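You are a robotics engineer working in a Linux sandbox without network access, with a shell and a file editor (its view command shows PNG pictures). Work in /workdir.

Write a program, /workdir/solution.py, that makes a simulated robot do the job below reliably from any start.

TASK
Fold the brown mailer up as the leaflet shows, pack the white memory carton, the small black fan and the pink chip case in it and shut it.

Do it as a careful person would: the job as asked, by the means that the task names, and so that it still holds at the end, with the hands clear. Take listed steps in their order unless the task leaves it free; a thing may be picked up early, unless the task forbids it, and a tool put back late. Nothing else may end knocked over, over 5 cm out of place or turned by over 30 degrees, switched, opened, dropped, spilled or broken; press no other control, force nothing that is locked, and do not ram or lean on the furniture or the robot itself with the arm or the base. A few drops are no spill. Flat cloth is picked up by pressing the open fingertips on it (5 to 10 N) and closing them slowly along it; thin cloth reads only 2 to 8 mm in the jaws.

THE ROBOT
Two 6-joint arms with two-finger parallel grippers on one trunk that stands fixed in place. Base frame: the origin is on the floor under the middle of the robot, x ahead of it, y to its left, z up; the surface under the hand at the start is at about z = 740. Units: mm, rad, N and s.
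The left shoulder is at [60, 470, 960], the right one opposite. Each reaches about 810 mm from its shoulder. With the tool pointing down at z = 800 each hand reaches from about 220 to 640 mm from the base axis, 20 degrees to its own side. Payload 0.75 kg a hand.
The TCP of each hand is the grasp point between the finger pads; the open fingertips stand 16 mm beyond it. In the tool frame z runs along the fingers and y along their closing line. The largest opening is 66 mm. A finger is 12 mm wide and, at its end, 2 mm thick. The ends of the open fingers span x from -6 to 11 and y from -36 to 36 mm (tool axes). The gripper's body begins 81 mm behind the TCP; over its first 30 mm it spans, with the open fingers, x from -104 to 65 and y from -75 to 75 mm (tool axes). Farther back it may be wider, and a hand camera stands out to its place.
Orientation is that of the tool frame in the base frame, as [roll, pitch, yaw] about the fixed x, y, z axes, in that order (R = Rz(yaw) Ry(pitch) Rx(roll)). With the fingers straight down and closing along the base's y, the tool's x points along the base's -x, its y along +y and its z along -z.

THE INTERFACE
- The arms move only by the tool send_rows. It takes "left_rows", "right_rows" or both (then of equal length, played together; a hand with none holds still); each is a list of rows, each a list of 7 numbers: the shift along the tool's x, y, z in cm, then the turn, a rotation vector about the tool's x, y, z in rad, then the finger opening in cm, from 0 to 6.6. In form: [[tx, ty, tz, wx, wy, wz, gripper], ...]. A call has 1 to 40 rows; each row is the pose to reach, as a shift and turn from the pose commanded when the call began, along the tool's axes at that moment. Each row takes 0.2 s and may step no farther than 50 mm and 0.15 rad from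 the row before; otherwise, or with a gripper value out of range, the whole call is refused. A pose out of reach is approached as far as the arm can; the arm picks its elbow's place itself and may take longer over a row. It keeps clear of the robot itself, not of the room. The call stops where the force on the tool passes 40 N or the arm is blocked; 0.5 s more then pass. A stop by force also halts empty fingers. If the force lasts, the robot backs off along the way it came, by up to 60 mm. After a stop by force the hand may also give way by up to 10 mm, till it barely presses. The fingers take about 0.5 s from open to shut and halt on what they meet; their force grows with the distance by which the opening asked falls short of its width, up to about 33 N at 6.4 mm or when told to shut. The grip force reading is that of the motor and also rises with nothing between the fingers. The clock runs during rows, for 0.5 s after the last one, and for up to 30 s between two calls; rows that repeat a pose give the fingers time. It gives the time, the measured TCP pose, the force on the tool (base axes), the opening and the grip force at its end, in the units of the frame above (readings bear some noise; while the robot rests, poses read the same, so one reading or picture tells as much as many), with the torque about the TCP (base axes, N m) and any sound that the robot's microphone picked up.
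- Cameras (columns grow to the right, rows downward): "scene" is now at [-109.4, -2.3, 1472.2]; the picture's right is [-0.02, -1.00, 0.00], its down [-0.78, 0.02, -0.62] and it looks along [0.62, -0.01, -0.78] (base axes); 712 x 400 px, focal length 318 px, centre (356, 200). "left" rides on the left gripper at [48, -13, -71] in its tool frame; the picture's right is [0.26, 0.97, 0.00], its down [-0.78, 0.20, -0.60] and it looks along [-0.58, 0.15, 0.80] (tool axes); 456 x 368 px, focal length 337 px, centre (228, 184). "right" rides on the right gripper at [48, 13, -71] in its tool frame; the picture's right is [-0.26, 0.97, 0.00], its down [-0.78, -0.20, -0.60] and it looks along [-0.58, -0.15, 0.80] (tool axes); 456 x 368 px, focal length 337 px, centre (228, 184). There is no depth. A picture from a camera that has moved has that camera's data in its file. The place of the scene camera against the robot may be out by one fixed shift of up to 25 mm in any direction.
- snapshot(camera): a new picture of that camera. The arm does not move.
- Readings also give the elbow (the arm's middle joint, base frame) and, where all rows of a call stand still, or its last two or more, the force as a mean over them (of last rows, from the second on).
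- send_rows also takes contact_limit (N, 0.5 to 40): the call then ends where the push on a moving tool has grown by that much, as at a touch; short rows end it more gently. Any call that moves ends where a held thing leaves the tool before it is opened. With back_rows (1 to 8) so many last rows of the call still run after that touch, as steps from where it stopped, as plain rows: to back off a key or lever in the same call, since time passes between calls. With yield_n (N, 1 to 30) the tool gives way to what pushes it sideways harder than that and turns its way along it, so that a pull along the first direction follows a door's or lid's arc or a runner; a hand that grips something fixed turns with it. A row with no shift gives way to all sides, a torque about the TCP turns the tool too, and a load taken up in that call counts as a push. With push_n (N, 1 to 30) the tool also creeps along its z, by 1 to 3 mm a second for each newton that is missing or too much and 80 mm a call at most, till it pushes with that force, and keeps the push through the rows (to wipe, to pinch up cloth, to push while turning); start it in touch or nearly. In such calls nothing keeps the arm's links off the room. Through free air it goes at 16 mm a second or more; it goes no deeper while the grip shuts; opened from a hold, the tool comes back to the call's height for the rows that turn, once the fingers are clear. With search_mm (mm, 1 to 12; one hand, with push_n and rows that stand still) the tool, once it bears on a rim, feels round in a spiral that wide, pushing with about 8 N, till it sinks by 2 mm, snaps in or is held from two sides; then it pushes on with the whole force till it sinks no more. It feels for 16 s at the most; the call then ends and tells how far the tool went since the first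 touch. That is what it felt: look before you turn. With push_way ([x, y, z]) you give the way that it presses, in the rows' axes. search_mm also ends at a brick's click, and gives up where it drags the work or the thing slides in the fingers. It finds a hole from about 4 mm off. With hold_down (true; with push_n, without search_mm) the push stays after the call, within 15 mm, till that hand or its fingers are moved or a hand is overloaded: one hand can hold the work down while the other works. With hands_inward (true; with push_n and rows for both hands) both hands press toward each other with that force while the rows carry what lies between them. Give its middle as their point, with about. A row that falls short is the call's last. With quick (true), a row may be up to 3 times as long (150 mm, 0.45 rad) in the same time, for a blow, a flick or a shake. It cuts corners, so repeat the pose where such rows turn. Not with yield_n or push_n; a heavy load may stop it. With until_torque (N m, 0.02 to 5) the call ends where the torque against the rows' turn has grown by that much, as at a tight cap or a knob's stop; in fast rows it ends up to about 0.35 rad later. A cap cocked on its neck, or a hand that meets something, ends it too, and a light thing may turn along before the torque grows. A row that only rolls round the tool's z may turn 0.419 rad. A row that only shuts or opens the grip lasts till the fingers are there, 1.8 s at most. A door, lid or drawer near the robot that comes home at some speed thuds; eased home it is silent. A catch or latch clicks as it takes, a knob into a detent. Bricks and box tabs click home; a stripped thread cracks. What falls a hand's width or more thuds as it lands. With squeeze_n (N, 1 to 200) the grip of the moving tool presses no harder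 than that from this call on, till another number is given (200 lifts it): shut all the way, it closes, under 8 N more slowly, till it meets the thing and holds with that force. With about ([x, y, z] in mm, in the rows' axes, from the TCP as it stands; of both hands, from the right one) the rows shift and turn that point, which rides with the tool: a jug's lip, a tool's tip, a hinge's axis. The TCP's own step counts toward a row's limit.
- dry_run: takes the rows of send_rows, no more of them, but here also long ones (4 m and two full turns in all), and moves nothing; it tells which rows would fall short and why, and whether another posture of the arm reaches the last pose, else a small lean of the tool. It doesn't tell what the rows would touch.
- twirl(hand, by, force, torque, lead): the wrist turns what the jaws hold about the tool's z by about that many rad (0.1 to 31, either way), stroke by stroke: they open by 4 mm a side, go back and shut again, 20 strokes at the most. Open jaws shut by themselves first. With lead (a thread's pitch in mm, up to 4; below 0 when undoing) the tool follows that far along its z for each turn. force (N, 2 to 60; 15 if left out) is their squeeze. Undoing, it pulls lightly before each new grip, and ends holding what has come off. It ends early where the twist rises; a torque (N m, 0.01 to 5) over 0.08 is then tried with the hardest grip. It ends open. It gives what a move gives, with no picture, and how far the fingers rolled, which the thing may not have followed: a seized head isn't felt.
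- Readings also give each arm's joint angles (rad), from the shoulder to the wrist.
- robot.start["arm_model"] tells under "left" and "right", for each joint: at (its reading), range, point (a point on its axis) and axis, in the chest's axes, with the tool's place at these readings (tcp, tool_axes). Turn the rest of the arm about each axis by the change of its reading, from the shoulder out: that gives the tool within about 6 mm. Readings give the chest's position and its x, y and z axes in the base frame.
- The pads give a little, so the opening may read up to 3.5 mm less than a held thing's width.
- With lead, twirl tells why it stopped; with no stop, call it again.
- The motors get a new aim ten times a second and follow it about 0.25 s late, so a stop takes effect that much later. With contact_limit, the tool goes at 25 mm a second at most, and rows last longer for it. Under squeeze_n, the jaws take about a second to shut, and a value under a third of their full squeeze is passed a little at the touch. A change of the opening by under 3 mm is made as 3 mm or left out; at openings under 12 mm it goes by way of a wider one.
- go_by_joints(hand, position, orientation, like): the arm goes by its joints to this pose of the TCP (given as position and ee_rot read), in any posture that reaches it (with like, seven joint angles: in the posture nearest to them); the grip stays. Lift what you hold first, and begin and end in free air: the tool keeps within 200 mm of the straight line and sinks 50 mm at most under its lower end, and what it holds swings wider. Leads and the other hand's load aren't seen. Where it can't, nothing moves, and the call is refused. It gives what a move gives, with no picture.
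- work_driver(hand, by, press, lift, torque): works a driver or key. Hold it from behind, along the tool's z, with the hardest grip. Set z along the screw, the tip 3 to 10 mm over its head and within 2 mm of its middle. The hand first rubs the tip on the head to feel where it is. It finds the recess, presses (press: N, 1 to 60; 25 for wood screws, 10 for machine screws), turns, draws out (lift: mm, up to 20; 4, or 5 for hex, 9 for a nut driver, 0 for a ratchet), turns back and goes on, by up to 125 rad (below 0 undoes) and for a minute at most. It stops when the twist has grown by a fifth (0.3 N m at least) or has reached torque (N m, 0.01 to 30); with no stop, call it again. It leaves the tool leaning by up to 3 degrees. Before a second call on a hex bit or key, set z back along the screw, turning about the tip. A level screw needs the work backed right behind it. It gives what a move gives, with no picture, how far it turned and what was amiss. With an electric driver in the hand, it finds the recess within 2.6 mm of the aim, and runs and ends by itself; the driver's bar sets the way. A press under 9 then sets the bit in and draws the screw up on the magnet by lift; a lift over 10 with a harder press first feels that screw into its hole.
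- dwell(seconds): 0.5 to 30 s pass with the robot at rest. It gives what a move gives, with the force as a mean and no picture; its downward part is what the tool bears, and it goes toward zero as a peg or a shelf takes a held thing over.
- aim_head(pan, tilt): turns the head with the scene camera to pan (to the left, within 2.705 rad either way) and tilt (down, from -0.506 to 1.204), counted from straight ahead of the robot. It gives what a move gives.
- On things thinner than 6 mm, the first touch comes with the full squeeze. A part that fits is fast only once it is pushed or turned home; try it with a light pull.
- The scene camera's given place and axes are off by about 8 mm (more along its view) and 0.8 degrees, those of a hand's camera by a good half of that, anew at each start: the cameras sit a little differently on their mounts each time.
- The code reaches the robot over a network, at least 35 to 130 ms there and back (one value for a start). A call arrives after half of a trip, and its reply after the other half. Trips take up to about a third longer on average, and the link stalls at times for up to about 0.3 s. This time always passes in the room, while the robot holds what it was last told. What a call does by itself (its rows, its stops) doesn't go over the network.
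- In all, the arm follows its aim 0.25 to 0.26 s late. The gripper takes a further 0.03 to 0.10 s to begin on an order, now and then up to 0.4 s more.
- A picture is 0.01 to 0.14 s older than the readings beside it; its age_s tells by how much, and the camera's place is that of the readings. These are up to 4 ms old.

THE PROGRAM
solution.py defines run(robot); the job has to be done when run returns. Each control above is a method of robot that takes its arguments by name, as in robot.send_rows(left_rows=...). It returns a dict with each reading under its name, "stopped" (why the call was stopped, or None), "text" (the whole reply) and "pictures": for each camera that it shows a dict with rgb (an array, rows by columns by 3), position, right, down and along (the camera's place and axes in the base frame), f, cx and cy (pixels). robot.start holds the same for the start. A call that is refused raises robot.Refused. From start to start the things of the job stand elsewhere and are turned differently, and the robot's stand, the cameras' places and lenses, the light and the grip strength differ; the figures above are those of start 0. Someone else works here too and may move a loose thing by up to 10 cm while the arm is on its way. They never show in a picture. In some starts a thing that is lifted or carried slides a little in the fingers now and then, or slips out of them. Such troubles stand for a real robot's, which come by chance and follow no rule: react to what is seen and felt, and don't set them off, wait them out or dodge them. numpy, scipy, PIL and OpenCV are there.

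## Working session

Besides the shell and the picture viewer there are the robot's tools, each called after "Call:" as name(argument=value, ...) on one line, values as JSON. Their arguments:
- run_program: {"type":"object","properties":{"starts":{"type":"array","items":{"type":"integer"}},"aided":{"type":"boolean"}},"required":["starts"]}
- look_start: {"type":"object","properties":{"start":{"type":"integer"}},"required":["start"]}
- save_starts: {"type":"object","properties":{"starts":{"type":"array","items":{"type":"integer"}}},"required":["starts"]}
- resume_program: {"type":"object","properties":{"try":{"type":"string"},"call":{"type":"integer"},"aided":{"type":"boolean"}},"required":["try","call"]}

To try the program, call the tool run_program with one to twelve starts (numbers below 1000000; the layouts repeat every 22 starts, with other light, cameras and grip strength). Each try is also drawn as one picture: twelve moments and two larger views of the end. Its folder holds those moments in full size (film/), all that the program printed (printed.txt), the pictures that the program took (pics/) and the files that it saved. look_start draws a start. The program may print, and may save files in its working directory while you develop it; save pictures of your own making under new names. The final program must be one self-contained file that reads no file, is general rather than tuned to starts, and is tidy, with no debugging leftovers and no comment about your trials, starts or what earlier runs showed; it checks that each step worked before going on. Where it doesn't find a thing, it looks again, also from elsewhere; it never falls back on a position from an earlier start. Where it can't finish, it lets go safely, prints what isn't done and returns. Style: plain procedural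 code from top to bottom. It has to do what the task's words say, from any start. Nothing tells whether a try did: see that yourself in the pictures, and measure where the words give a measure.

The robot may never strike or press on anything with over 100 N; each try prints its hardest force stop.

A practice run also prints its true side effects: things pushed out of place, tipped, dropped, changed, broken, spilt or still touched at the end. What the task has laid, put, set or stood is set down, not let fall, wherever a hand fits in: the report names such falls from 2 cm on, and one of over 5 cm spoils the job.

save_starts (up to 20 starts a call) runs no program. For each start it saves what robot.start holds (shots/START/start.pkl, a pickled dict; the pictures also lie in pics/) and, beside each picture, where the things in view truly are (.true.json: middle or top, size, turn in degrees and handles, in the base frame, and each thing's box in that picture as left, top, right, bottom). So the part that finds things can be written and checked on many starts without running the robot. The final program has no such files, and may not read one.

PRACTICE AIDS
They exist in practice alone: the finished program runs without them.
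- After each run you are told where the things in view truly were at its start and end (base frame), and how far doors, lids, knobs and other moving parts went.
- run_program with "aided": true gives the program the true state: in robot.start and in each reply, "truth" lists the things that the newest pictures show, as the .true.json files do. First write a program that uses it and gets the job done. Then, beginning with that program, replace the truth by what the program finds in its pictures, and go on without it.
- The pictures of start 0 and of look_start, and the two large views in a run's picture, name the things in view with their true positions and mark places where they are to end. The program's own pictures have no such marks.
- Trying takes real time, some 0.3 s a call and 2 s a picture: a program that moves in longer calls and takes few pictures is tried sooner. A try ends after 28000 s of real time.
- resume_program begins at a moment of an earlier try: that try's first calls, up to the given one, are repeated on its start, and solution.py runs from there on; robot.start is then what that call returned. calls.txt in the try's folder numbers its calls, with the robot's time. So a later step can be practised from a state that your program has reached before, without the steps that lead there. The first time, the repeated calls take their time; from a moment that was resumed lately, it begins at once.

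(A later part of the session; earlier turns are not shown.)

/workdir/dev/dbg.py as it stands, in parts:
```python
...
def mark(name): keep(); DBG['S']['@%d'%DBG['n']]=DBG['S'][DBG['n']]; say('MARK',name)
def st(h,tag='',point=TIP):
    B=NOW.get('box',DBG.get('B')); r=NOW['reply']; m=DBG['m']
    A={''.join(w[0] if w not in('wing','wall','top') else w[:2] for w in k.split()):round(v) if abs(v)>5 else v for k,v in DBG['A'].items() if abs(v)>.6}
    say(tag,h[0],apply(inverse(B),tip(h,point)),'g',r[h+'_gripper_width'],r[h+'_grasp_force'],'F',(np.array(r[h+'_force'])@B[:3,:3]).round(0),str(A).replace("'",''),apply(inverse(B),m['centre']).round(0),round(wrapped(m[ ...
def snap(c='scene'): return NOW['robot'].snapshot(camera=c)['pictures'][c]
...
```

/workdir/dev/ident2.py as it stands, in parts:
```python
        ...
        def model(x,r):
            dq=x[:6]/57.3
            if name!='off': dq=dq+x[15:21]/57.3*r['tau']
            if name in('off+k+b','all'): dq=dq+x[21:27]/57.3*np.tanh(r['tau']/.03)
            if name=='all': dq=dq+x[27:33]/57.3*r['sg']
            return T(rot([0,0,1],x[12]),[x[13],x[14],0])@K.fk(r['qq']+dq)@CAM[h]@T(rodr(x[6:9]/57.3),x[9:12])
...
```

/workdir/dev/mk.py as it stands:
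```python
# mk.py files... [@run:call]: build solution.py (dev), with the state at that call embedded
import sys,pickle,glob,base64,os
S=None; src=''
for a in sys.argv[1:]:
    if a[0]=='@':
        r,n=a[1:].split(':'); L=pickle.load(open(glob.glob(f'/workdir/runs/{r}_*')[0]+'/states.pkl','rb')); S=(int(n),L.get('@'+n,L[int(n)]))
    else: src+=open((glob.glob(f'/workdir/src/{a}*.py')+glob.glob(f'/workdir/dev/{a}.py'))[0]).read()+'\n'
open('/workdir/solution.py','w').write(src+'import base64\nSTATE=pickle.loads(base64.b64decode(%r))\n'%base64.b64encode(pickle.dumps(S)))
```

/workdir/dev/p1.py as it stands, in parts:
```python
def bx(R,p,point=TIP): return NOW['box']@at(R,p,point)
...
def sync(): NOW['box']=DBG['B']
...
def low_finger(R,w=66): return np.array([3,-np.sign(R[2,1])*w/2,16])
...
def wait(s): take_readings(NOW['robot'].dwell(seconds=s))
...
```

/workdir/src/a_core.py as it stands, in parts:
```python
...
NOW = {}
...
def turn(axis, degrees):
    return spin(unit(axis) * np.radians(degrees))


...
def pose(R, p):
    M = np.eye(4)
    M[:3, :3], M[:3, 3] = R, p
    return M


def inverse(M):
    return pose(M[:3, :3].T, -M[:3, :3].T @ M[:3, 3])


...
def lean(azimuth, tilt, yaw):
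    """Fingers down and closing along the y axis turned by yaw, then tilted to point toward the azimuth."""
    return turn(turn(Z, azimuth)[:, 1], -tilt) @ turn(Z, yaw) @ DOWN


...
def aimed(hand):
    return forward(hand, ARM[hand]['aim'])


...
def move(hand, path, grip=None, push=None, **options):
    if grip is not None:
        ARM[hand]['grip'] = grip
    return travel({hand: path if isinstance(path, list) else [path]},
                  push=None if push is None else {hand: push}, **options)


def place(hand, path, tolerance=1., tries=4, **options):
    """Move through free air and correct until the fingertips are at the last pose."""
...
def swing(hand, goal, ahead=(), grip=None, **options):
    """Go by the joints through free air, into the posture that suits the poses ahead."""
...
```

```bash
cd /workdir && ./o
```

```text
/workdir/runs/049_start6
79 STOP None ["right hand out of reach, approached as far as the arm can: row 3 (row 3: the arm would meet the robot's body; short by 13.0 mm and 0.0 rad)"]
80 STOP None ["right hand out of reach, approached as far as the arm can: row 1 (row 1: the arm would meet the robot's body; short by 12.0 mm and 0.017 rad)"]
81 STOP None ["right hand out of reach, approached as far as the arm can: row 1 (row 1: the arm would meet the robot's body; short by 12.0 mm and 0.017 rad)"]
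82 STOP None ["right hand out of reach, approached as far as the arm can: row 1 (row 1: the arm would meet the robot's body; short by 13.0 mm and 0.017 rad)"]
83 STOP None ["right hand out of reach, approached as far as the arm can: row 1 (row 1: the arm would meet the robot's body; short by 12.0 mm and 0.017 rad)"]
83 at r [ -77.9 -139.4   43.5] g 0.0 23.4 F [ 0. -7.  3.] {fwa: 90, lowa: 0.7, bwa: 75} [ 0. -1.  1.] 0 0 right hand out of reach, approached as far as the arm can: row 1 (row 1: the arm would meet the robot's body; short by 12.0 mm and 0.017 rad)
84 STOP None ["right hand out of reach, approached as far as the arm can: row 1 (row 1: the arm would meet the robot's body; short by 7.0 mm and 0.017 rad)"]
84 60 r [ -77.9 -139.3   43.6] g 0.0 23.5 F [ 1. -7.  3.] {fwa: 90, lowa: 0.7, bwa: 75} [ 0. -1.  1.] 0 0 right hand out of reach, approached as far as the arm can: row 1 (row 1: the arm would meet the robot's body; short by 7.0 mm and 0.017 rad)
85 100 r [-24.3 -98.8  32.4] g 0.0 23.7 F [ -1. -13.   1.] {rfe: 91, fwa: 90, lowa: 0.7, bwa: 75, rlwi: -1.3} [1. 0. 1.] 0 0
86 135 r [-26.9 -75.9  32.6] g 0.0 23.1 F [  0. -14.   2.] {rfe: 135, fwa: 90, lowa: 0.7, bwa: 75, rlwi: -1.3} [1. 0. 1.] 0 0
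87 150 r [-29.6 -68.7  32.7] g 0.0 23.7 F [  3. -18.   3.] {rfe: 143, fwa: 90, lowa: 0.7, bwa: 75, rlwi: -1.3} [0. 0. 1.] -1 0
88 160 r [-32.9 -63.1  33.3] g 0.0 23.7 F [  3. -17.   3.] {rfe: 166, fwa: 90, lowa: 0.7, bwa: 75} [-1. -0.  1.] -2 0
89 dwelt r [-34.9 -61.6  33.1] g 0.0 23.8 F [ 2. -8.  2.] {rfe: 170, fwa: 90, lowa: 0.7, bwa: 75} [-0. -1.  1.] -2 0
91 back r [ -14.2 -149.4   33.2] g 0.0 23.3 F [-1.  6. -4.] {fwa: 90, rfe: 102, lowa: 0.7, rlwi: -1.3, bwa: 75} [-0. -1.  1.] -2 0
91 MARK front
95 at r [  85.3 -133.9   25.1] g 0.0 23.5 F [  0. -12.   3.] {rbe: 8, fwa: 90, rlwi: -1.3, lowa: 0.7, rfe: 102, bwa: 75} [-0. -1.  1.] -2 0
96 60 r [  40.9 -124.4   36.7] g 0.0 24.0 F [  2. -11.   2.] {rbe: 45, fwa: 90, rlwi: -1.3, rfe: 102, lowa: 0.7, bwa: 89} [-0. -1.  2.] -2 0
97 100 r [ 29.5 -99.1  39.9] g 0.0 23.4 F [  1. -12.   3.] {rbe: 94, rfe: 102, fwa: 90, rlwi: -1.3, bwa: 88, l: -22} [-0. -1.  2.] -2 0
98 135 r [ 31.5 -76.1  39.9] g 0.0 24.0 F [ -0. -13.   3.] {rbe: 126, rfe: 102, fwa: 90, bwa: 74, rlwi: -1.3, l: -23} [-0. -1.  1.] -2 0
99 150 r [ 36.6 -66.9  38.1] g 0.0 23.4 F [ -2. -12.   3.] {rbe: 137, fwa: 90, rfe: 102, bwa: 66, rlwi: -1.3, l: -23} [-0. -1.  1.] -2 0
100 160 r [ 41.2 -62.6  37.8] g 0.0 23.6 F [ -1. -13.   3.] {rbe: 146, fwa: 90, rfe: 102, bwa: 64, rlwi: -1.3, l: -23} [-0. -1.  1.] -2 0
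101 dwelt r [ 42.1 -61.2  37.3] g 0.0 23.9 F [ 0. -6.  2.] {rbe: 148, fwa: 90, bwa: 64, rfe: 102, rlwi: -1.3, l: -23} [-0. -1.  1.] -2 0
103 back r [  18.4 -150.    44.4] g 0.0 23.5 F [ 0.  8. -5.] {fwa: 90, rbe: 88, rfe: 102, rlwi: -1.3, bwa: 64} [-0. -1.  1.] -2 0
103 MARK back
```

```bash
cd /workdir
cat >> dev/p1.py <<'E'
def about(p,axis,deg):
    R=turn(axis,deg); p=np.array(p,float); return NOW['box']@pose(R,p-R@p)@inverse(NOW['box'])
E
cat > dev/e17.py <<'E'
def main(robot):
    sync(); h='right'; g='left'; s=-1; u=25
    H=aimed(g)
    R=lean(112,40,22); t=low_finger(R)
    def P(a,r=112,off=1.3):
        c,n=turn(Z,a)[:2,0]; return bx(R,[u,s*(98.25+r*c+off*n),1.3+r*n-off*c],t)
    move(h,bx(lean(70,36,150),[30,-220,110])); swing(h,bx(R,[u,s*265,80],t),[P(0),P(95)],grip=66)
    move(g,about([0,-s*229,0],s*X,8)@H,step=10); st(g,'tilted'); snap()
    place(h,[bx(R,[u,s*245,22],t),bx(R,[u,s*210,15],t)],tolerance=3); st(h,'under',t); mark('under'); snap(h)
    move(g,H,step=10,push=-Z*10); st(g,'flat')
    for A in ((14,20),(28,36),(48,60),(75,90),(97,)):
        move(h,[P(a,np.interp(a,[7,40,90],[113,110,100])) for a in A],step=12); st(h,A[-1],t)
    mark('raised'); wait(5); snap()
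    move(h,[P(a,105) for a in (75,55,35)]+[P(35,150)],step=20); st(h,'off',t); mark('off'); snap()
E
python3 dev/mk.py a_ b_ dbg p1 e17 @049:103
```

```text
(no output)
```

Call:
resume_program(try="049_start6", call=103, aided=true)

```text
start 6: the program ran to its end; ended at 236 s after 16 calls; force stops 0; side effects: mailer front is still touched; picture: runs/050_start6/film.png
truly, at the start (base frame, mm): brown mailer middle [341.0, 49.0, 741.0], turned -77.0 degrees; white memory carton middle [401.0, -261.0, 756.0], turned -85.0 degrees; brown mailer inside top [345.0, 50.0, 743.0], turned -77.0 degrees; small black fan middle [316.0, -269.0, 756.0], turned -81.0 degrees; pink chip case middle [482.0, -254.0, 756.0], turned -90.0 degrees; brown mailer front wall middle [253.0, 29.0, 741.0], turned to 0.0 degrees (shut 90.0, open 0.0); brown mailer left front ear middle [227.0, 148.0, 741.0], turned to -0.0 degrees (shut 90.0, open 0.0); brown mailer left outer wall middle [312.0, 176.0, 741.0], turned to -0.0 degrees (shut 90.0, open 0.0); brown mailer right front ear middle [280.0, -89.0, 741.0], turned to -0.0 degrees (shut 90.0, open 0.0); order board middle [401.0, -261.0, 744.0], turned -85.0 degrees; brown mailer back wall middle [429.0, 69.0, 741.0], turned to -0.0 degrees (shut 90.0, open 0.0); brown mailer right outer wall middle [369.0, -78.0, 741.0], turned to -0.0 degrees (shut 90.0, open 0.0); brown mailer left wall top middle [305.0, 210.0, 741.0], turned to 0.0 degrees (shut 90.0, open 0.0); brown mailer left back ear middle [401.0, 187.0, 741.0], turned to 0.0 degrees (shut 90.0, open 0.0); brown mailer right wall top middle [377.0, -112.0, 741.0], turned to 0.0 degrees (shut 90.0, open 0.0); brown mailer left inner wall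 middle [297.0, 243.0, 741.0], turned to 0.0 degrees (shut 90.0, open 0.0)
truly, at the end (base frame, mm): brown mailer middle [384.0, 167.0, 742.0], turned -117.0 degrees; white memory carton middle [401.0, -261.0, 756.0], turned -85.0 degrees; brown mailer inside top [387.0, 165.0, 743.0], turned -117.0 degrees; small black fan middle [316.0, -269.0, 756.0], turned -81.0 degrees; pink chip case middle [482.0, -254.0, 756.0], turned -90.0 degrees; brown mailer right inner wall middle [310.0, 22.0, 819.0], turned to 1.4 degrees (shut 90.0, open 0.0); brown mailer left front ear middle [386.0, 302.0, 772.0], turned to 0.2 degrees (shut 90.0, open 0.0); brown mailer front wall middle [331.0, 194.0, 773.0], turned to 91.2 degrees (shut 90.0, open 0.0); brown mailer right wall top middle [319.0, 41.0, 792.0], turned to 1.4 degrees (shut 90.0, open 0.0); brown mailer left outer wall middle [442.0, 283.0, 742.0], turned to 0.8 degrees (shut 90.0, open 0.0); brown mailer left wall top middle [458.0, 314.0, 743.0], turned to 1.2 degrees (shut 90.0, open 0.0); brown mailer right outer wall middle [330.0, 61.0, 766.0], turned to 49.6 degrees (shut 90.0, open 0.0); brown mailer right back ear middle [383.0, 60.0, 780.0], turned to 87.9 degrees (shut 90.0, open 0.0); brown mailer right lid wing middle [448.0, 11.0, 838.0], turned to -1.3 degrees (shut 90.0, open 0.0); brown mailer left back ear middle [502.0, 243.0, 769.0], turned to -0.5 degrees (shut 90.0, open 0.0); brown mailer back wall middle [448.0, 135.0, 770.0], turned to 65.3 degrees (shut 90.0, open 0.0)
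truly, parts that move: brown mailer front wall turns from 90 (shut) to 0 (open) degrees: 0 at the start, 0 to 92 on the way, 91.2 at the end; brown mailer left front ear turns from 90 (shut) to 0 (open) degrees: -0 at the start, -0 to 0.2 on the way, 0.2 at the end; brown mailer left outer wall turns from 90 (shut) to 0 (open) degrees: -0 at the start, -0 to 2.1 on the way, 0.8 at the end; brown mailer right front ear turns from 90 (shut) to 0 (open) degrees: -0 at the start, -0 to 170.4 on the way, 101.7 at the end; brown mailer back wall turns from 90 (shut) to 0 (open) degrees: -0 at the start, -0 to 89 on the way, 65.3 at the end; brown mailer right outer wall turns from 90 (shut) to 0 (open) degrees: -0 at the start, -0 to 90.7 on the way, 49.6 at the end; brown mailer left wall top turns from 90 (shut) to 0 (open) degrees: 0 at the start, 0 to 2.8 on the way, 1.2 at the end; brown mailer left back ear turns from 90 (shut) to 0 (open) degrees: 0 at the start, -0.7 to 0 on the way, -0.5 at the end
```

```bash
cd /workdir && ./o
```

```text
/workdir/runs/050_start6
106 tilted l [-56.5  60.9  68.8] g 2.2 31.1 F [ 0. -1. -4.] {fwa: 84, lowa: 2.1, lwato: 2.8, bwa: 65, rfe: 102, liwa: 2.4, rbe: 88} [-2.  1. 25.] 0 9
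108 under r [  23.6 -210.8   14.9] g 65.9 0.1 F [ 0. -7.  2.] {fwa: 84, lowa: 2.1, rbe: 88, rfe: 102, lwato: 2.8, bwa: 65, liwa: 2.4} [-1.  2. 26.] 0 9
108 MARK under
110 flat l [-55.4  57.6  47.4] g 2.6 31.5 F [ 2.  7. 26.] {riwa: 4.1, rwato: 4.7, fwa: 92, rowa: 9, rbe: 88, lowa: 0.8, rfe: 102, rlwi: -1.3, bwa: 65, liwa: 1.3} [-3.  4.  2.] 0 0
111 20 r [  22.8 -205.2   35.4] g 65.9 0.1 F [ 1. -1. -5.] {riwa: 7, rwato: 8, fwa: 92, rowa: 15, rbe: 88, lowa: 0.8, rfe: 102, rlwi: -1.3, bwa: 65, liwa: 1.3} [-3.  4.  2.] 0 0
112 36 r [  23.1 -190.    61.5] g 65.9 0.1 F [ 0. -3. -5.] {riwa: 9, fwa: 92, rwato: 10, rowa: 26, rbe: 88, lowa: 0.8, rfe: 102, rlwi: -1.3, bwa: 65, liwa: 1.3} [-3.  4.  2.] 0 0
113 60 r [  23.3 -153.4   91.1] g 65.9 0.1 F [ -2. -11.   1.] {riwa: 7, fwa: 92, rwato: 8, rbe: 88, rowa: 52, lowa: 0.8, rlwi: -1.3, rfe: 102, bwa: 65, liwa: 1.3} [-3.  4.  2.] 0 0
114 90 r [  22.9 -100.   100.1] g 65.9 0.1 F [ -1. -12.   1.] {riwa: 5, fwa: 92, rwato: 6, rbe: 88, rowa: 85, lowa: 0.8, rlwi: -1.3, rfe: 102, l: -23, bwa: 65} [-3.  4.  2.] 0 0
115 97 r [ 22.8 -88.   98.9] g 65.9 0.1 F [ -1. -15.   1.] {riwa: 7, fwa: 92, rwato: 9, rbe: 92, rowa: 91, lowa: 0.8, rlwi: -1.3, rfe: 102, l: -23, bwa: 65} [-3.  4.  2.] 0 0
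115 MARK raised
118 off r [  23.6 -220.3   85.7] g 65.9 0.1 F [ 1.  8. -5.] {riwa: 1.4, fwa: 91, rwato: 1.4, lowa: 0.8, rowa: 50, rbe: 88, rlwi: -1.3, bwa: 65, rfe: 102} [-2.  4.  2.] 0 0
118 MARK off
```

```bash
cd /workdir && ls && cat src/a_core.py
```

```text
dev
o
pics
runs
shots
solution.py
src
start0
tmp
"""Fold the brown mailer, pack the carton, the fan and the chip case in it, and shut it."""
import cv2
import numpy as np
from scipy.ndimage import map_coordinates
from scipy.optimize import least_squares
from scipy.spatial.transform import Rotation

HANDS = ('left', 'right')
SIDES = {'left': 1, 'right': -1}
TABLE = 740.
X, Y, Z = np.eye(3)
DOWN = np.diag([-1., 1, -1])
TIP = np.array([3., 0, 16])
JOINTS = [0, 1, 3, 4, 5, 6]
STIFFNESS = np.array([125., 260, 230, 42, 60, 17])

ARM = {}
NOW = {}


class GiveUp(Exception):
    """A step cannot be done."""


# ---------------------------------------------------------------- poses

def unit(v):
    return np.asarray(v, float) / np.linalg.norm(v)


def spin(vector):
    return cv2.Rodrigues(np.asarray(vector, float))[0]


def turn(axis, degrees):
    return spin(unit(axis) * np.radians(degrees))


def turn_vector(R):
    return Rotation.from_matrix(R).as_rotvec()


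def pose(R, p):
    M = np.eye(4)
    M[:3, :3], M[:3, 3] = R, p
    return M


def inverse(M):
    return pose(M[:3, :3].T, -M[:3, :3].T @ M[:3, 3])


def apply(M, points):
    return np.asarray(points, float) @ M[:3, :3].T + M[:3, 3]


def squared_up(R):
    U, _, V = np.linalg.svd(R)
    return U @ V


def heading(M):
    return np.degrees(np.arctan2(M[1, 0], M[0, 0]))


def wrapped(degrees):
    return (degrees + 180) % 360 - 180


def lean(azimuth, tilt, yaw):
    """Fingers down and closing along the y axis turned by yaw, then tilted to point toward the azimuth."""
    return turn(turn(Z, azimuth)[:, 1], -tilt) @ turn(Z, yaw) @ DOWN


def at(R, p, point=TIP):
    """The tool pose that puts a point of the tool at p."""
    return pose(R, np.asarray(p, float) - R @ np.asarray(point, float))


# ---------------------------------------------------------------- kinematics

def chain(hand, q):
    arm, A, points, axes = ARM[hand], np.eye(4), [], []
    for point, axis, angle in zip(arm['points'], arm['axes'], q - arm['zero']):
        points.append(A[:3, :3] @ point + A[:3, 3])
        axes.append(A[:3, :3] @ axis)
        R = spin(axis * angle)
        A = A @ pose(R, point - R @ point)
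    return A @ arm['tool'], np.array(points), np.array(axes)


def forward(hand, q):
    return chain(hand, q)[0]


def jacobian(hand, q):
    M, points, axes = chain(hand, q)
    return M, np.vstack([np.cross(axes, M[:3, 3] - points).T, axes.T])


def solve(hand, goal, q, margin=.03):
    """Joint angles near q for a pose, and how far they miss it (mm)."""
    low, high = ARM[hand]['range'].T
    for _ in range(40):
        M, J = jacobian(hand, q)
        J[3:] *= 200
        error = np.r_[goal[:3, 3] - M[:3, 3], 200 * turn_vector(goal[:3, :3] @ M[:3, :3].T)]
        if np.linalg.norm(error) < .03:
            break
        step = np.linalg.solve(J.T @ J + 25 * np.eye(6), J.T @ error)
        q = np.clip(q + step * min(1, .3 / np.abs(step).max()), low + margin, high - margin)
    return q, np.linalg.norm(error)


def joints(hand):
    return ARM[hand]['q'] + ARM[hand]['offset']


def tool(hand):
    return forward(hand, joints(hand))


def aimed(hand):
    return forward(hand, ARM[hand]['aim'])


def tip(hand, point=TIP):
    return apply(tool(hand), point)


# ---------------------------------------------------------------- moving

def take_readings(reply):
    NOW['reply'] = reply
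    for hand in HANDS:
        arm = ARM[hand]
        arm['read'] = pose(Rotation.from_euler('xyz', reply[hand + '_ee_rot']).as_matrix(), reply[hand + '_position'])
        arm['q'] = solve(hand, arm['read'], np.array(reply[hand + '_joint angles'])[JOINTS], -.1)[0]
        arm['width'] = reply[hand + '_gripper_width']


def connect(robot, start):
    NOW.update(robot=robot)
    for hand in HANDS:
        model = start['arm_model'][hand]
        chest = np.array(start['chest position']).round(-1)
        ARM[hand] = dict(
            zero=np.array(model['at'])[JOINTS], range=np.array(model['range'])[JOINTS],
            points=np.array(model['point'])[JOINTS] + chest, axes=[unit(model['axis'][j]) for j in JOINTS],
            tool=pose(squared_up(np.array(model['tool_axes']).T), np.array(model['tcp']) + chest),
            offset=np.zeros(6), bias=np.zeros(6), way=np.zeros(6), grip=66.)
    take_readings(start)
    for arm in ARM.values():
        arm['command'], arm['aim'] = arm['read'], arm['q']


def lead(hand, q, way, push):
    """How far the command must lead the joints against their sag, their friction and a force at the fingertips."""
    sag = np.radians([0, .05 + .8 * q[1], -.1, 0, .1, 0])
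    friction = np.radians([.14, .8 + .5 * q[1], .3, .2, .22, .2])
    M, J = jacobian(hand, q)
    torque = J.T @ np.r_[push, np.cross(M[:3, :3] @ TIP, push)] / 1000
    return friction * way - sag + ARM[hand]['bias'] + torque / STIFFNESS


def between(A, B, share):
    R = A[:3, :3] @ spin(turn_vector(A[:3, :3].T @ B[:3, :3]) * share)
    return at(R, apply(A, TIP) * (1 - share) + apply(B, TIP) * share)


def steps_between(A, B, step):
    far = np.linalg.norm(apply(A, TIP) - apply(B, TIP)) / step
    return int(max(far, np.linalg.norm(turn_vector(A[:3, :3].T @ B[:3, :3])) / min(.135, step / 120))) + 1


def send(commands, **options):
    """Play lists of commanded poses, 40 rows at a time; False if the robot stopped early."""
    for first in range(0, max(map(len, commands.values())), 40):
        rows = {}
        for hand, poses in commands.items():
            back = inverse(ARM[hand]['command'])
            rows[hand + '_rows'] = [
                [*map(float, (back @ M)[:3, 3] / 10), *map(float, turn_vector((back @ M)[:3, :3])),
                 float(ARM[hand]['grip'] / 10)] for M in poses[first:first + 40]]
        reply = NOW['robot'].send_rows(**rows, **options)
        take_readings(reply)
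        lost = bool(reply['stopped']) or 'short' in reply['text']
        for hand, poses in commands.items():
            ARM[hand]['command'] = poses[first:first + 40][-1]
            if lost:
                ARM[hand].update(command=ARM[hand]['read'], aim=joints(hand))
        if lost:
            return False
    return True


def in_small_steps(commands, step=45.):
    """Put rows between commanded poses that lie too far apart for one row."""
    hands = list(commands)
    result = {hand: [] for hand in hands}
    last = {hand: ARM[hand]['command'] for hand in hands}
    for row in zip(*commands.values()):
        count = 1 + int(max(max(np.linalg.norm(M[:3, 3] - last[hand][:3, 3]) / step,
                                np.linalg.norm(turn_vector(M[:3, :3] @ last[hand][:3, :3].T)) / .14)
                            for hand, M in zip(hands, row)))
        for hand, M in zip(hands, row):
            result[hand] += [between(last[hand], M, (i + 1) / count) for i in range(count)]
            last[hand] = M
    return result


def travel(paths, step=25., push=None, rest=1, **options):
    """Lead the true tools of one or both hands through equally many poses, on from their last aims."""
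    poses = {hand: [aimed(hand)] for hand in paths}
    for goals in zip(*paths.values()):
        count = max(steps_between(poses[hand][-1], goal, step) for hand, goal in zip(paths, goals))
        for hand, goal in zip(paths, goals):
            poses[hand] += [between(poses[hand][-1], goal, (i + 1) / count) for i in range(count)]
    commands = {}
    for hand in paths:
        arm, commands[hand] = ARM[hand], []
        q = arm['aim']
        force = np.asarray((push or {}).get(hand, np.zeros(3)), float)
        for goal in poses[hand][1:]:
            last, (q, miss) = q, solve(hand, goal, q)
            if miss > 8:
                raise GiveUp('a place is out of reach of the %s hand' % hand)
            arm['way'] = np.clip(arm['way'] + (q - last) / np.radians(.12), -1, 1)
            commands[hand].append(forward(hand, q - arm['offset'] + lead(hand, q, arm['way'], force)))
        commands[hand] += commands[hand][-1:] * rest
        arm['aim'] = q
    return send(in_small_steps(commands, min(45., 1.6 * step)), **options)


def move(hand, path, grip=None, push=None, **options):
    if grip is not None:
        ARM[hand]['grip'] = grip
    return travel({hand: path if isinstance(path, list) else [path]},
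                  push=None if push is None else {hand: push}, **options)


def place(hand, path, tolerance=1., tries=4, **options):
    """Move through free air and correct until the fingertips are at the last pose."""
    goal = path[-1] if isinstance(path, list) else path
    move(hand, path, **options)
    for _ in range(tries):
        if np.linalg.norm(tip(hand) - apply(goal, TIP)) < tolerance:
            break
        arm = ARM[hand]
        arm['bias'] = np.clip(arm['bias'] + .5 * (arm['aim'] - joints(hand)), -.015, .015)
        arm['aim'] = joints(hand)
        move(hand, goal, rest=0)
    return np.linalg.norm(tip(hand) - apply(goal, TIP))


def posture_for(hand, path):
    """The joint angles at the first pose from which the arm follows the whole path best, and its miss (mm)."""
    low, high = ARM[hand]['range'].T
    found = []
    for roll in (-1.5, 0, 1.5):
        first = solve(hand, path[0], np.r_[ARM[hand]['zero'][0], .5, 1.4, 0, 1.2, SIDES[hand] * .9 + roll])[0]
        q, miss, room = first, 0, 1
        for goal in path:
            q, error = solve(hand, goal, q)
            miss, room = max(miss, error), min(room, *(q - low), *(high - q))
        found.append((round(miss) - room, miss, first))
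    _, miss, first = min(found, key=lambda entry: entry[0])
    return first, miss


def swing(hand, goal, ahead=(), grip=None, **options):
    """Go by the joints through free air, into the posture that suits the poses ahead."""
    arm = ARM[hand]
    q, miss = posture_for(hand, [goal, *ahead])
    if miss > 8:
        raise GiveUp('a place is out of reach of the %s hand' % hand)
    count = int(np.abs((q - arm['aim']) / [.07, .07, .09, .12, .12, .12]).max()) + 1
    return move(hand, [forward(hand, arm['aim'] + (q - arm['aim']) * (i + 1) / count) for i in range(count)],
                grip, step=40, **options)


def set_grip(hand, width, rest=1, **options):
    ARM[hand]['grip'] = width
    return send({hand: [ARM[hand]['command']] * rest}, **options)
```

```bash
cd /workdir && cat src/b_mailer.py dev/dbg.py dev/p1.py dev/mk.py o && cat dev/e17.py
```

```text
# ---------------------------------------------------------------- the mailer
# Its frame: origin under the middle of the base, u (x) toward the lid, v (y) to the left.

CARD = 2.6


def mirrored(half):
    return half + [(u, -v) for u, v in half[::-1]]


def mailer_panels():
    """For each panel: its parent, a point and the axis of its crease, and its outline in the flat blank."""
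    panels = {
        'base': (None, (0, 0), X, mirrored([(-59, 98.2), (59, 98.2)])),
        'front': ('base', (-59, 0), Y, mirrored(
            [(-111.5, 3), (-114.5, 7.5), (-122, 10.5), (-122, 95.5), (-59, 95.5)])),
        'back': ('base', (59, 0), -Y, mirrored([(59, 95.5), (121.9, 95.5)])),
        'lid': ('back', (121.9, 0), -Y, mirrored([(121.9, 87.6), (236.1, 87.6)])),
        'tuck': ('lid', (236.1, 0), -Y, mirrored(
            [(236.1, 82.5), (273, 82.5), (283, 79.7), (290.7, 72.3), (293.7, 61.5)]))}
    ear = [(62.3, 95.5), (62.3, 149.8), (104, 149.8), (119, 123), (119, 95.5)]
    sides = {
        'front ear': ('front', 95, [(-u, v) for u, v in ear[::-1]]),
        'back ear': ('back', 95, ear),
        'wing': ('lid', 87.3, [(124.8, 87.6), (129.2, 104.6), (144.8, 122.7), (172.4, 141), (211.3, 141), (229.5, 87.6)]),
        'outer': ('base', 98.25, [(-60.5, 98.2), (-60.5, 161.4), (60.5, 161.4), (60.5, 98.2)]),
        'top': ('outer', 161.4, [(-56.5, 161.4), (-56.5, 168.1), (56.5, 168.1), (56.5, 161.4)]),
        'inner': ('top', 168.1, [(-56.5, 168.1), (-53.2, 229.2), (-42, 229.2), (-40, 231.6), (-22, 231.6), (-20, 229.2),
                                 (20, 229.2), (22, 231.6), (40, 231.6), (42, 229.2), (53.2, 229.2), (56.5, 168.1)])}
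    for side, sign in SIDES.items():
        for name, (parent, v, outline) in sides.items():
            panels[side + ' ' + name] = (parent if parent in panels else side + ' ' + parent, (0, sign * v), sign * X,
                                         [(a, sign * b) for a, b in outline[::sign]])
    return panels


PANELS = mailer_panels()


def folded(angles):
    """Where each panel lies in the mailer's frame when its creases stand at these angles."""
    frames = {}
    for name, (parent, point, axis, _) in PANELS.items():
        point, R = np.r_[point, CARD / 2], spin(axis * np.radians(angles.get(name, 0.)))
        frames[name] = frames.get(parent, np.eye(4)) @ pose(R, point - R @ point)
    return frames

# ======== dev harness
import pickle, copy
np.set_printoptions(precision=1,suppress=True,linewidth=220)
DBG=dict(n=0,S={},log=[],truth=[],A={})
OFF6={'left':np.radians([-0.7,0.02,-0.28,3.23,-0.63,-0.36]),'right':np.radians([-0.23,-0.22,0.06,0.69,0.08,-3.04])}
def say(*a): print(DBG['n'],*a,file=DBG['out'],flush=True)
class Spy:
    def __init__(s,r): s.r=r; s.start=r.start; s.Refused=r.Refused
    def __getattr__(s,k):
        def f(**kw):
            keep(); r=getattr(s.r,k)(**kw); DBG['n']+=1; note(r)
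            if r.get('stopped') or 'short' in r['text']: say('STOP',r.get('stopped'),[l[:200] for l in r['text'].split('\n') if 'short' in l])
            return r
        return f
def note(r):
    if r.get('truth'):
        DBG['truth']=r['truth']; DBG['A']={t['name'][13:]:t['now'] for t in r['truth'] if 'now' in t and t['name'].startswith('brown')}
        for t in r['truth']:
            if t['name']=='brown mailer': DBG['B']=pose(turn(Z,t['yaw']+90),[t['centre'][0],t['centre'][1],740]); DBG['m']=t
def keep():
    DBG['S'][DBG['n']]=pickle.dumps((ARM,{k:v for k,v in NOW.items() if k not in('robot','reply')}))
def mark(name): keep(); DBG['S']['@%d'%DBG['n']]=DBG['S'][DBG['n']]; say('MARK',name)
def st(h,tag='',point=TIP):
    B=NOW.get('box',DBG.get('B')); r=NOW['reply']; m=DBG['m']
    A={''.join(w[0] if w not in('wing','wall','top') else w[:2] for w in k.split()):round(v) if abs(v)>5 else v for k,v in DBG['A'].items() if abs(v)>.6}
    say(tag,h[0],apply(inverse(B),tip(h,point)),'g',r[h+'_gripper_width'],r[h+'_grasp_force'],'F',(np.array(r[h+'_force'])@B[:3,:3]).round(0),str(A).replace("'",''),apply(inverse(B),m['centre']).round(0),round(wrapped(m['yaw']+90-heading(B))),m['tilt'],*[l for l in r['text'].split('\n') if not l.startswith(('left_','right_','t:','chest','head','left joints','right joints','stops so'))])
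def snap(c='scene'): return NOW['robot'].snapshot(camera=c)['pictures'][c]
def begin(robot):
    DBG['out']=open('out.txt','w'); note(robot.start); robot=Spy(robot)
    if STATE:
        DBG['n']=STATE[0]; a,n=pickle.loads(STATE[1]); ARM.update(a); NOW.update(n); NOW['robot']=robot; NOW['reply']=robot.start
        if 'left_position' in robot.start: take_readings(robot.start)
    else: connect(robot,robot.start)
    return robot
def run(robot):
    robot=begin(robot)
    try: main(robot)
    except GiveUp as e: say('GIVEUP',e); print('GIVEUP',e)
    finally: keep(); pickle.dump(DBG['S'],open('states.pkl','wb'))
def bx(R,p,point=TIP): return NOW['box']@at(R,p,point)
def bv(v): return NOW['box'][:3,:3]@np.asarray(v,float)
def btip(h,point=TIP): return apply(inverse(NOW['box']),tip(h,point))
def sync(): NOW['box']=DBG['B']
def press(h,R,p,F,grip,point=TIP,high=90):
    p=np.array(p,float)
    place(h,[bx(R,p+Z*high,point),bx(R,p+Z*8,point)],grip=grip,squeeze_n=200)
    move(h,bx(R,p,point),step=6,push=-Z*F); st(h,'pressed',point)
def drag(h,x,y,yaw,uv=(0,30)):
    sync(); G=pose(turn(Z,yaw),[x,y,740]); R=lean(0,0,0); p=np.r_[uv,2.6]
    press(h,R,p,15,66,high=50); goal=G@at(R,p)
    F=7*unit(goal[:3,3]-tool(h)[:3,3])-Z*15
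    move(h,goal,step=8,push=F); st(h,'dragged')
    move(h,pose(np.eye(3),Z*60)@tool(h)); sync(); st(h,'up'); say(NOW['box'][:3,3],heading(NOW['box']))
def low_finger(R,w=66): return np.array([3,-np.sign(R[2,1])*w/2,16])
def scoop(h,edge,az,yaw,L,tilt=5,sq=3,gap=2.5,step=8,top=40):
    R=lean(az,tilt,yaw); t=low_finger(R); n=turn(Z,az)[:,0]; e=np.r_[edge,0]-gap*n
    press(h,R,e-Z*.5,2,66,t)
    set_grip(h,0,squeeze_n=sq,rest=3); st(h,'closed',t)
    p=btip(h,t)
    move(h,[bx(R,p+Z*z+n*(z*.15+L-np.sqrt(L*L-z*z)),t) for z in np.arange(8,top+1,8)],step=step+1,push=bv(n*4)); st(h,'raised',t)
    return R,t
def ready(h,d,push=(0,0,0),**o):
    arm=ARM[h]; q=joints(h); dq=np.linalg.solve(jacobian(h,q)[1],np.r_[d,0,0,0])
    arm['way']=np.clip(dq/np.radians(.03),-1,1)
    return send(in_small_steps({h:[forward(h,arm['q']+lead(h,q,arm['way'],np.array(push,float)))]}),**o)
def scoop(h,edge,az,yaw,L,tilt=4,sq=5,top=40,k=1.):
    R=lean(az,tilt,yaw); t=low_finger(R); n=turn(Z,az)[:,0]; e=np.r_[edge,0]-1.5*n
    press(h,R,e,1,66,t,high=60); ready(h,Z)
    set_grip(h,0,squeeze_n=sq,rest=2); st(h,'closed',t)
    p=btip(h,t)
    move(h,[bx(R,p+Z*z+n*(min(z,10)*k+z*z/2/L),t) for z in np.arange(4,top+1,4)],push=bv(n*4)); st(h,'raised',low_finger(R,ARM[h]['width']))
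    return R
def arc(hinge,n,r,a,off=2):
    a=np.radians(a); return np.r_[hinge,1.3]+n*(-r*np.cos(a)-off*np.sin(a))+Z*(r*np.sin(a)-off*np.cos(a))
def offs():
    for h in HANDS: ARM[h]['aim']=ARM[h]['aim']+OFF6[h]-ARM[h]['offset']; ARM[h]['offset']=OFF6[h]
def wait(s): take_readings(NOW['robot'].dwell(seconds=s))
def up(h,d=60,**o): move(h,pose(np.eye(3),Z*d)@aimed(h),**o)
def lidpt(th,lam,r,v):
    a,b=np.radians([th,th+lam]); return np.array([59+63*np.cos(a)+r*np.cos(b),v,1.3+63*np.sin(a)+r*np.sin(b)])
def ramp(h,goal,way,push=(0,0,0),rows=6,**o):
    arm=ARM[h]; q=solve(h,goal,joints(h))[0]; dq=np.linalg.solve(jacobian(h,q)[1],np.r_[way,0,0,0])
    arm['way']=np.clip(dq/np.radians(.03),-1,1); C=forward(h,q-arm['offset']+lead(h,q,arm['way'],np.array(push,float)))
    return send({h:[between(arm['command'],C,(i+1)/rows) for i in range(rows)]},**o)
def carry(h,x,y,yaw,**o):
    G=pose(turn(Z,yaw),[x,y,740]); move(h,G@inverse(NOW['box'])@aimed(h),step=15,**o); NOW['box']=G; st(h,'carried')
def radial(h,p,least=25):
    d=apply(NOW['box'],p)[:2]-ARM[h]['points'][0][:2]
    return np.degrees(np.arctan2(d[1],d[0]))-heading(NOW['box']),np.clip((np.linalg.norm(d)-560)/3.3,least,45)
def earpt(wall,side,e,r=38,off=10,z=32,a=None):
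    s=SIDES[side]; F=folded({wall:a,side+' '+wall+' ear':e})[side+' '+wall+' ear']; k=1 if wall=='back' else -1
    return apply(F,[k*(59+z),s*(95+r),1.3-off])
def about(p,axis,deg):
    R=turn(axis,deg); p=np.array(p,float); return NOW['box']@pose(R,p-R@p)@inverse(NOW['box'])
# mk.py files... [@run:call]: build solution.py (dev), with the state at that call embedded
import sys,pickle,glob,base64,os
S=None; src=''
for a in sys.argv[1:]:
    if a[0]=='@':
        r,n=a[1:].split(':'); L=pickle.load(open(glob.glob(f'/workdir/runs/{r}_*')[0]+'/states.pkl','rb')); S=(int(n),L.get('@'+n,L[int(n)]))
    else: src+=open((glob.glob(f'/workdir/src/{a}*.py')+glob.glob(f'/workdir/dev/{a}.py'))[0]).read()+'\n'
open('/workdir/solution.py','w').write(src+'import base64\nSTATE=pickle.loads(base64.b64decode(%r))\n'%base64.b64encode(pickle.dumps(S)))
#!/bin/bash
d=$(ls -d /workdir/runs/${1}* | tail -1); echo $d; cut -c1-${W:-260} $d/out.txt
def main(robot):
    sync(); h='right'; g='left'; s=-1; u=25
    H=aimed(g)
    R=lean(112,40,22); t=low_finger(R)
    def P(a,r=112,off=1.3):
        c,n=turn(Z,a)[:2,0]; return bx(R,[u,s*(98.25+r*c+off*n),1.3+r*n-off*c],t)
    move(h,bx(lean(70,36,150),[30,-220,110])); swing(h,bx(R,[u,s*265,80],t),[P(0),P(95)],grip=66)
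    move(g,about([0,-s*229,0],s*X,8)@H,step=10); st(g,'tilted'); snap()
    place(h,[bx(R,[u,s*245,22],t),bx(R,[u,s*210,15],t)],tolerance=3); st(h,'under',t); mark('under'); snap(h)
    move(g,H,step=10,push=-Z*10); st(g,'flat')
    for A in ((14,20),(28,36),(48,60),(75,90),(97,)):
        move(h,[P(a,np.interp(a,[7,40,90],[113,110,100])) for a in A],step=12); st(h,A[-1],t)
    mark('raised'); wait(5); snap()
    move(h,[P(a,105) for a in (75,55,35)]+[P(35,150)],step=20); st(h,'off',t); mark('off'); snap()
```

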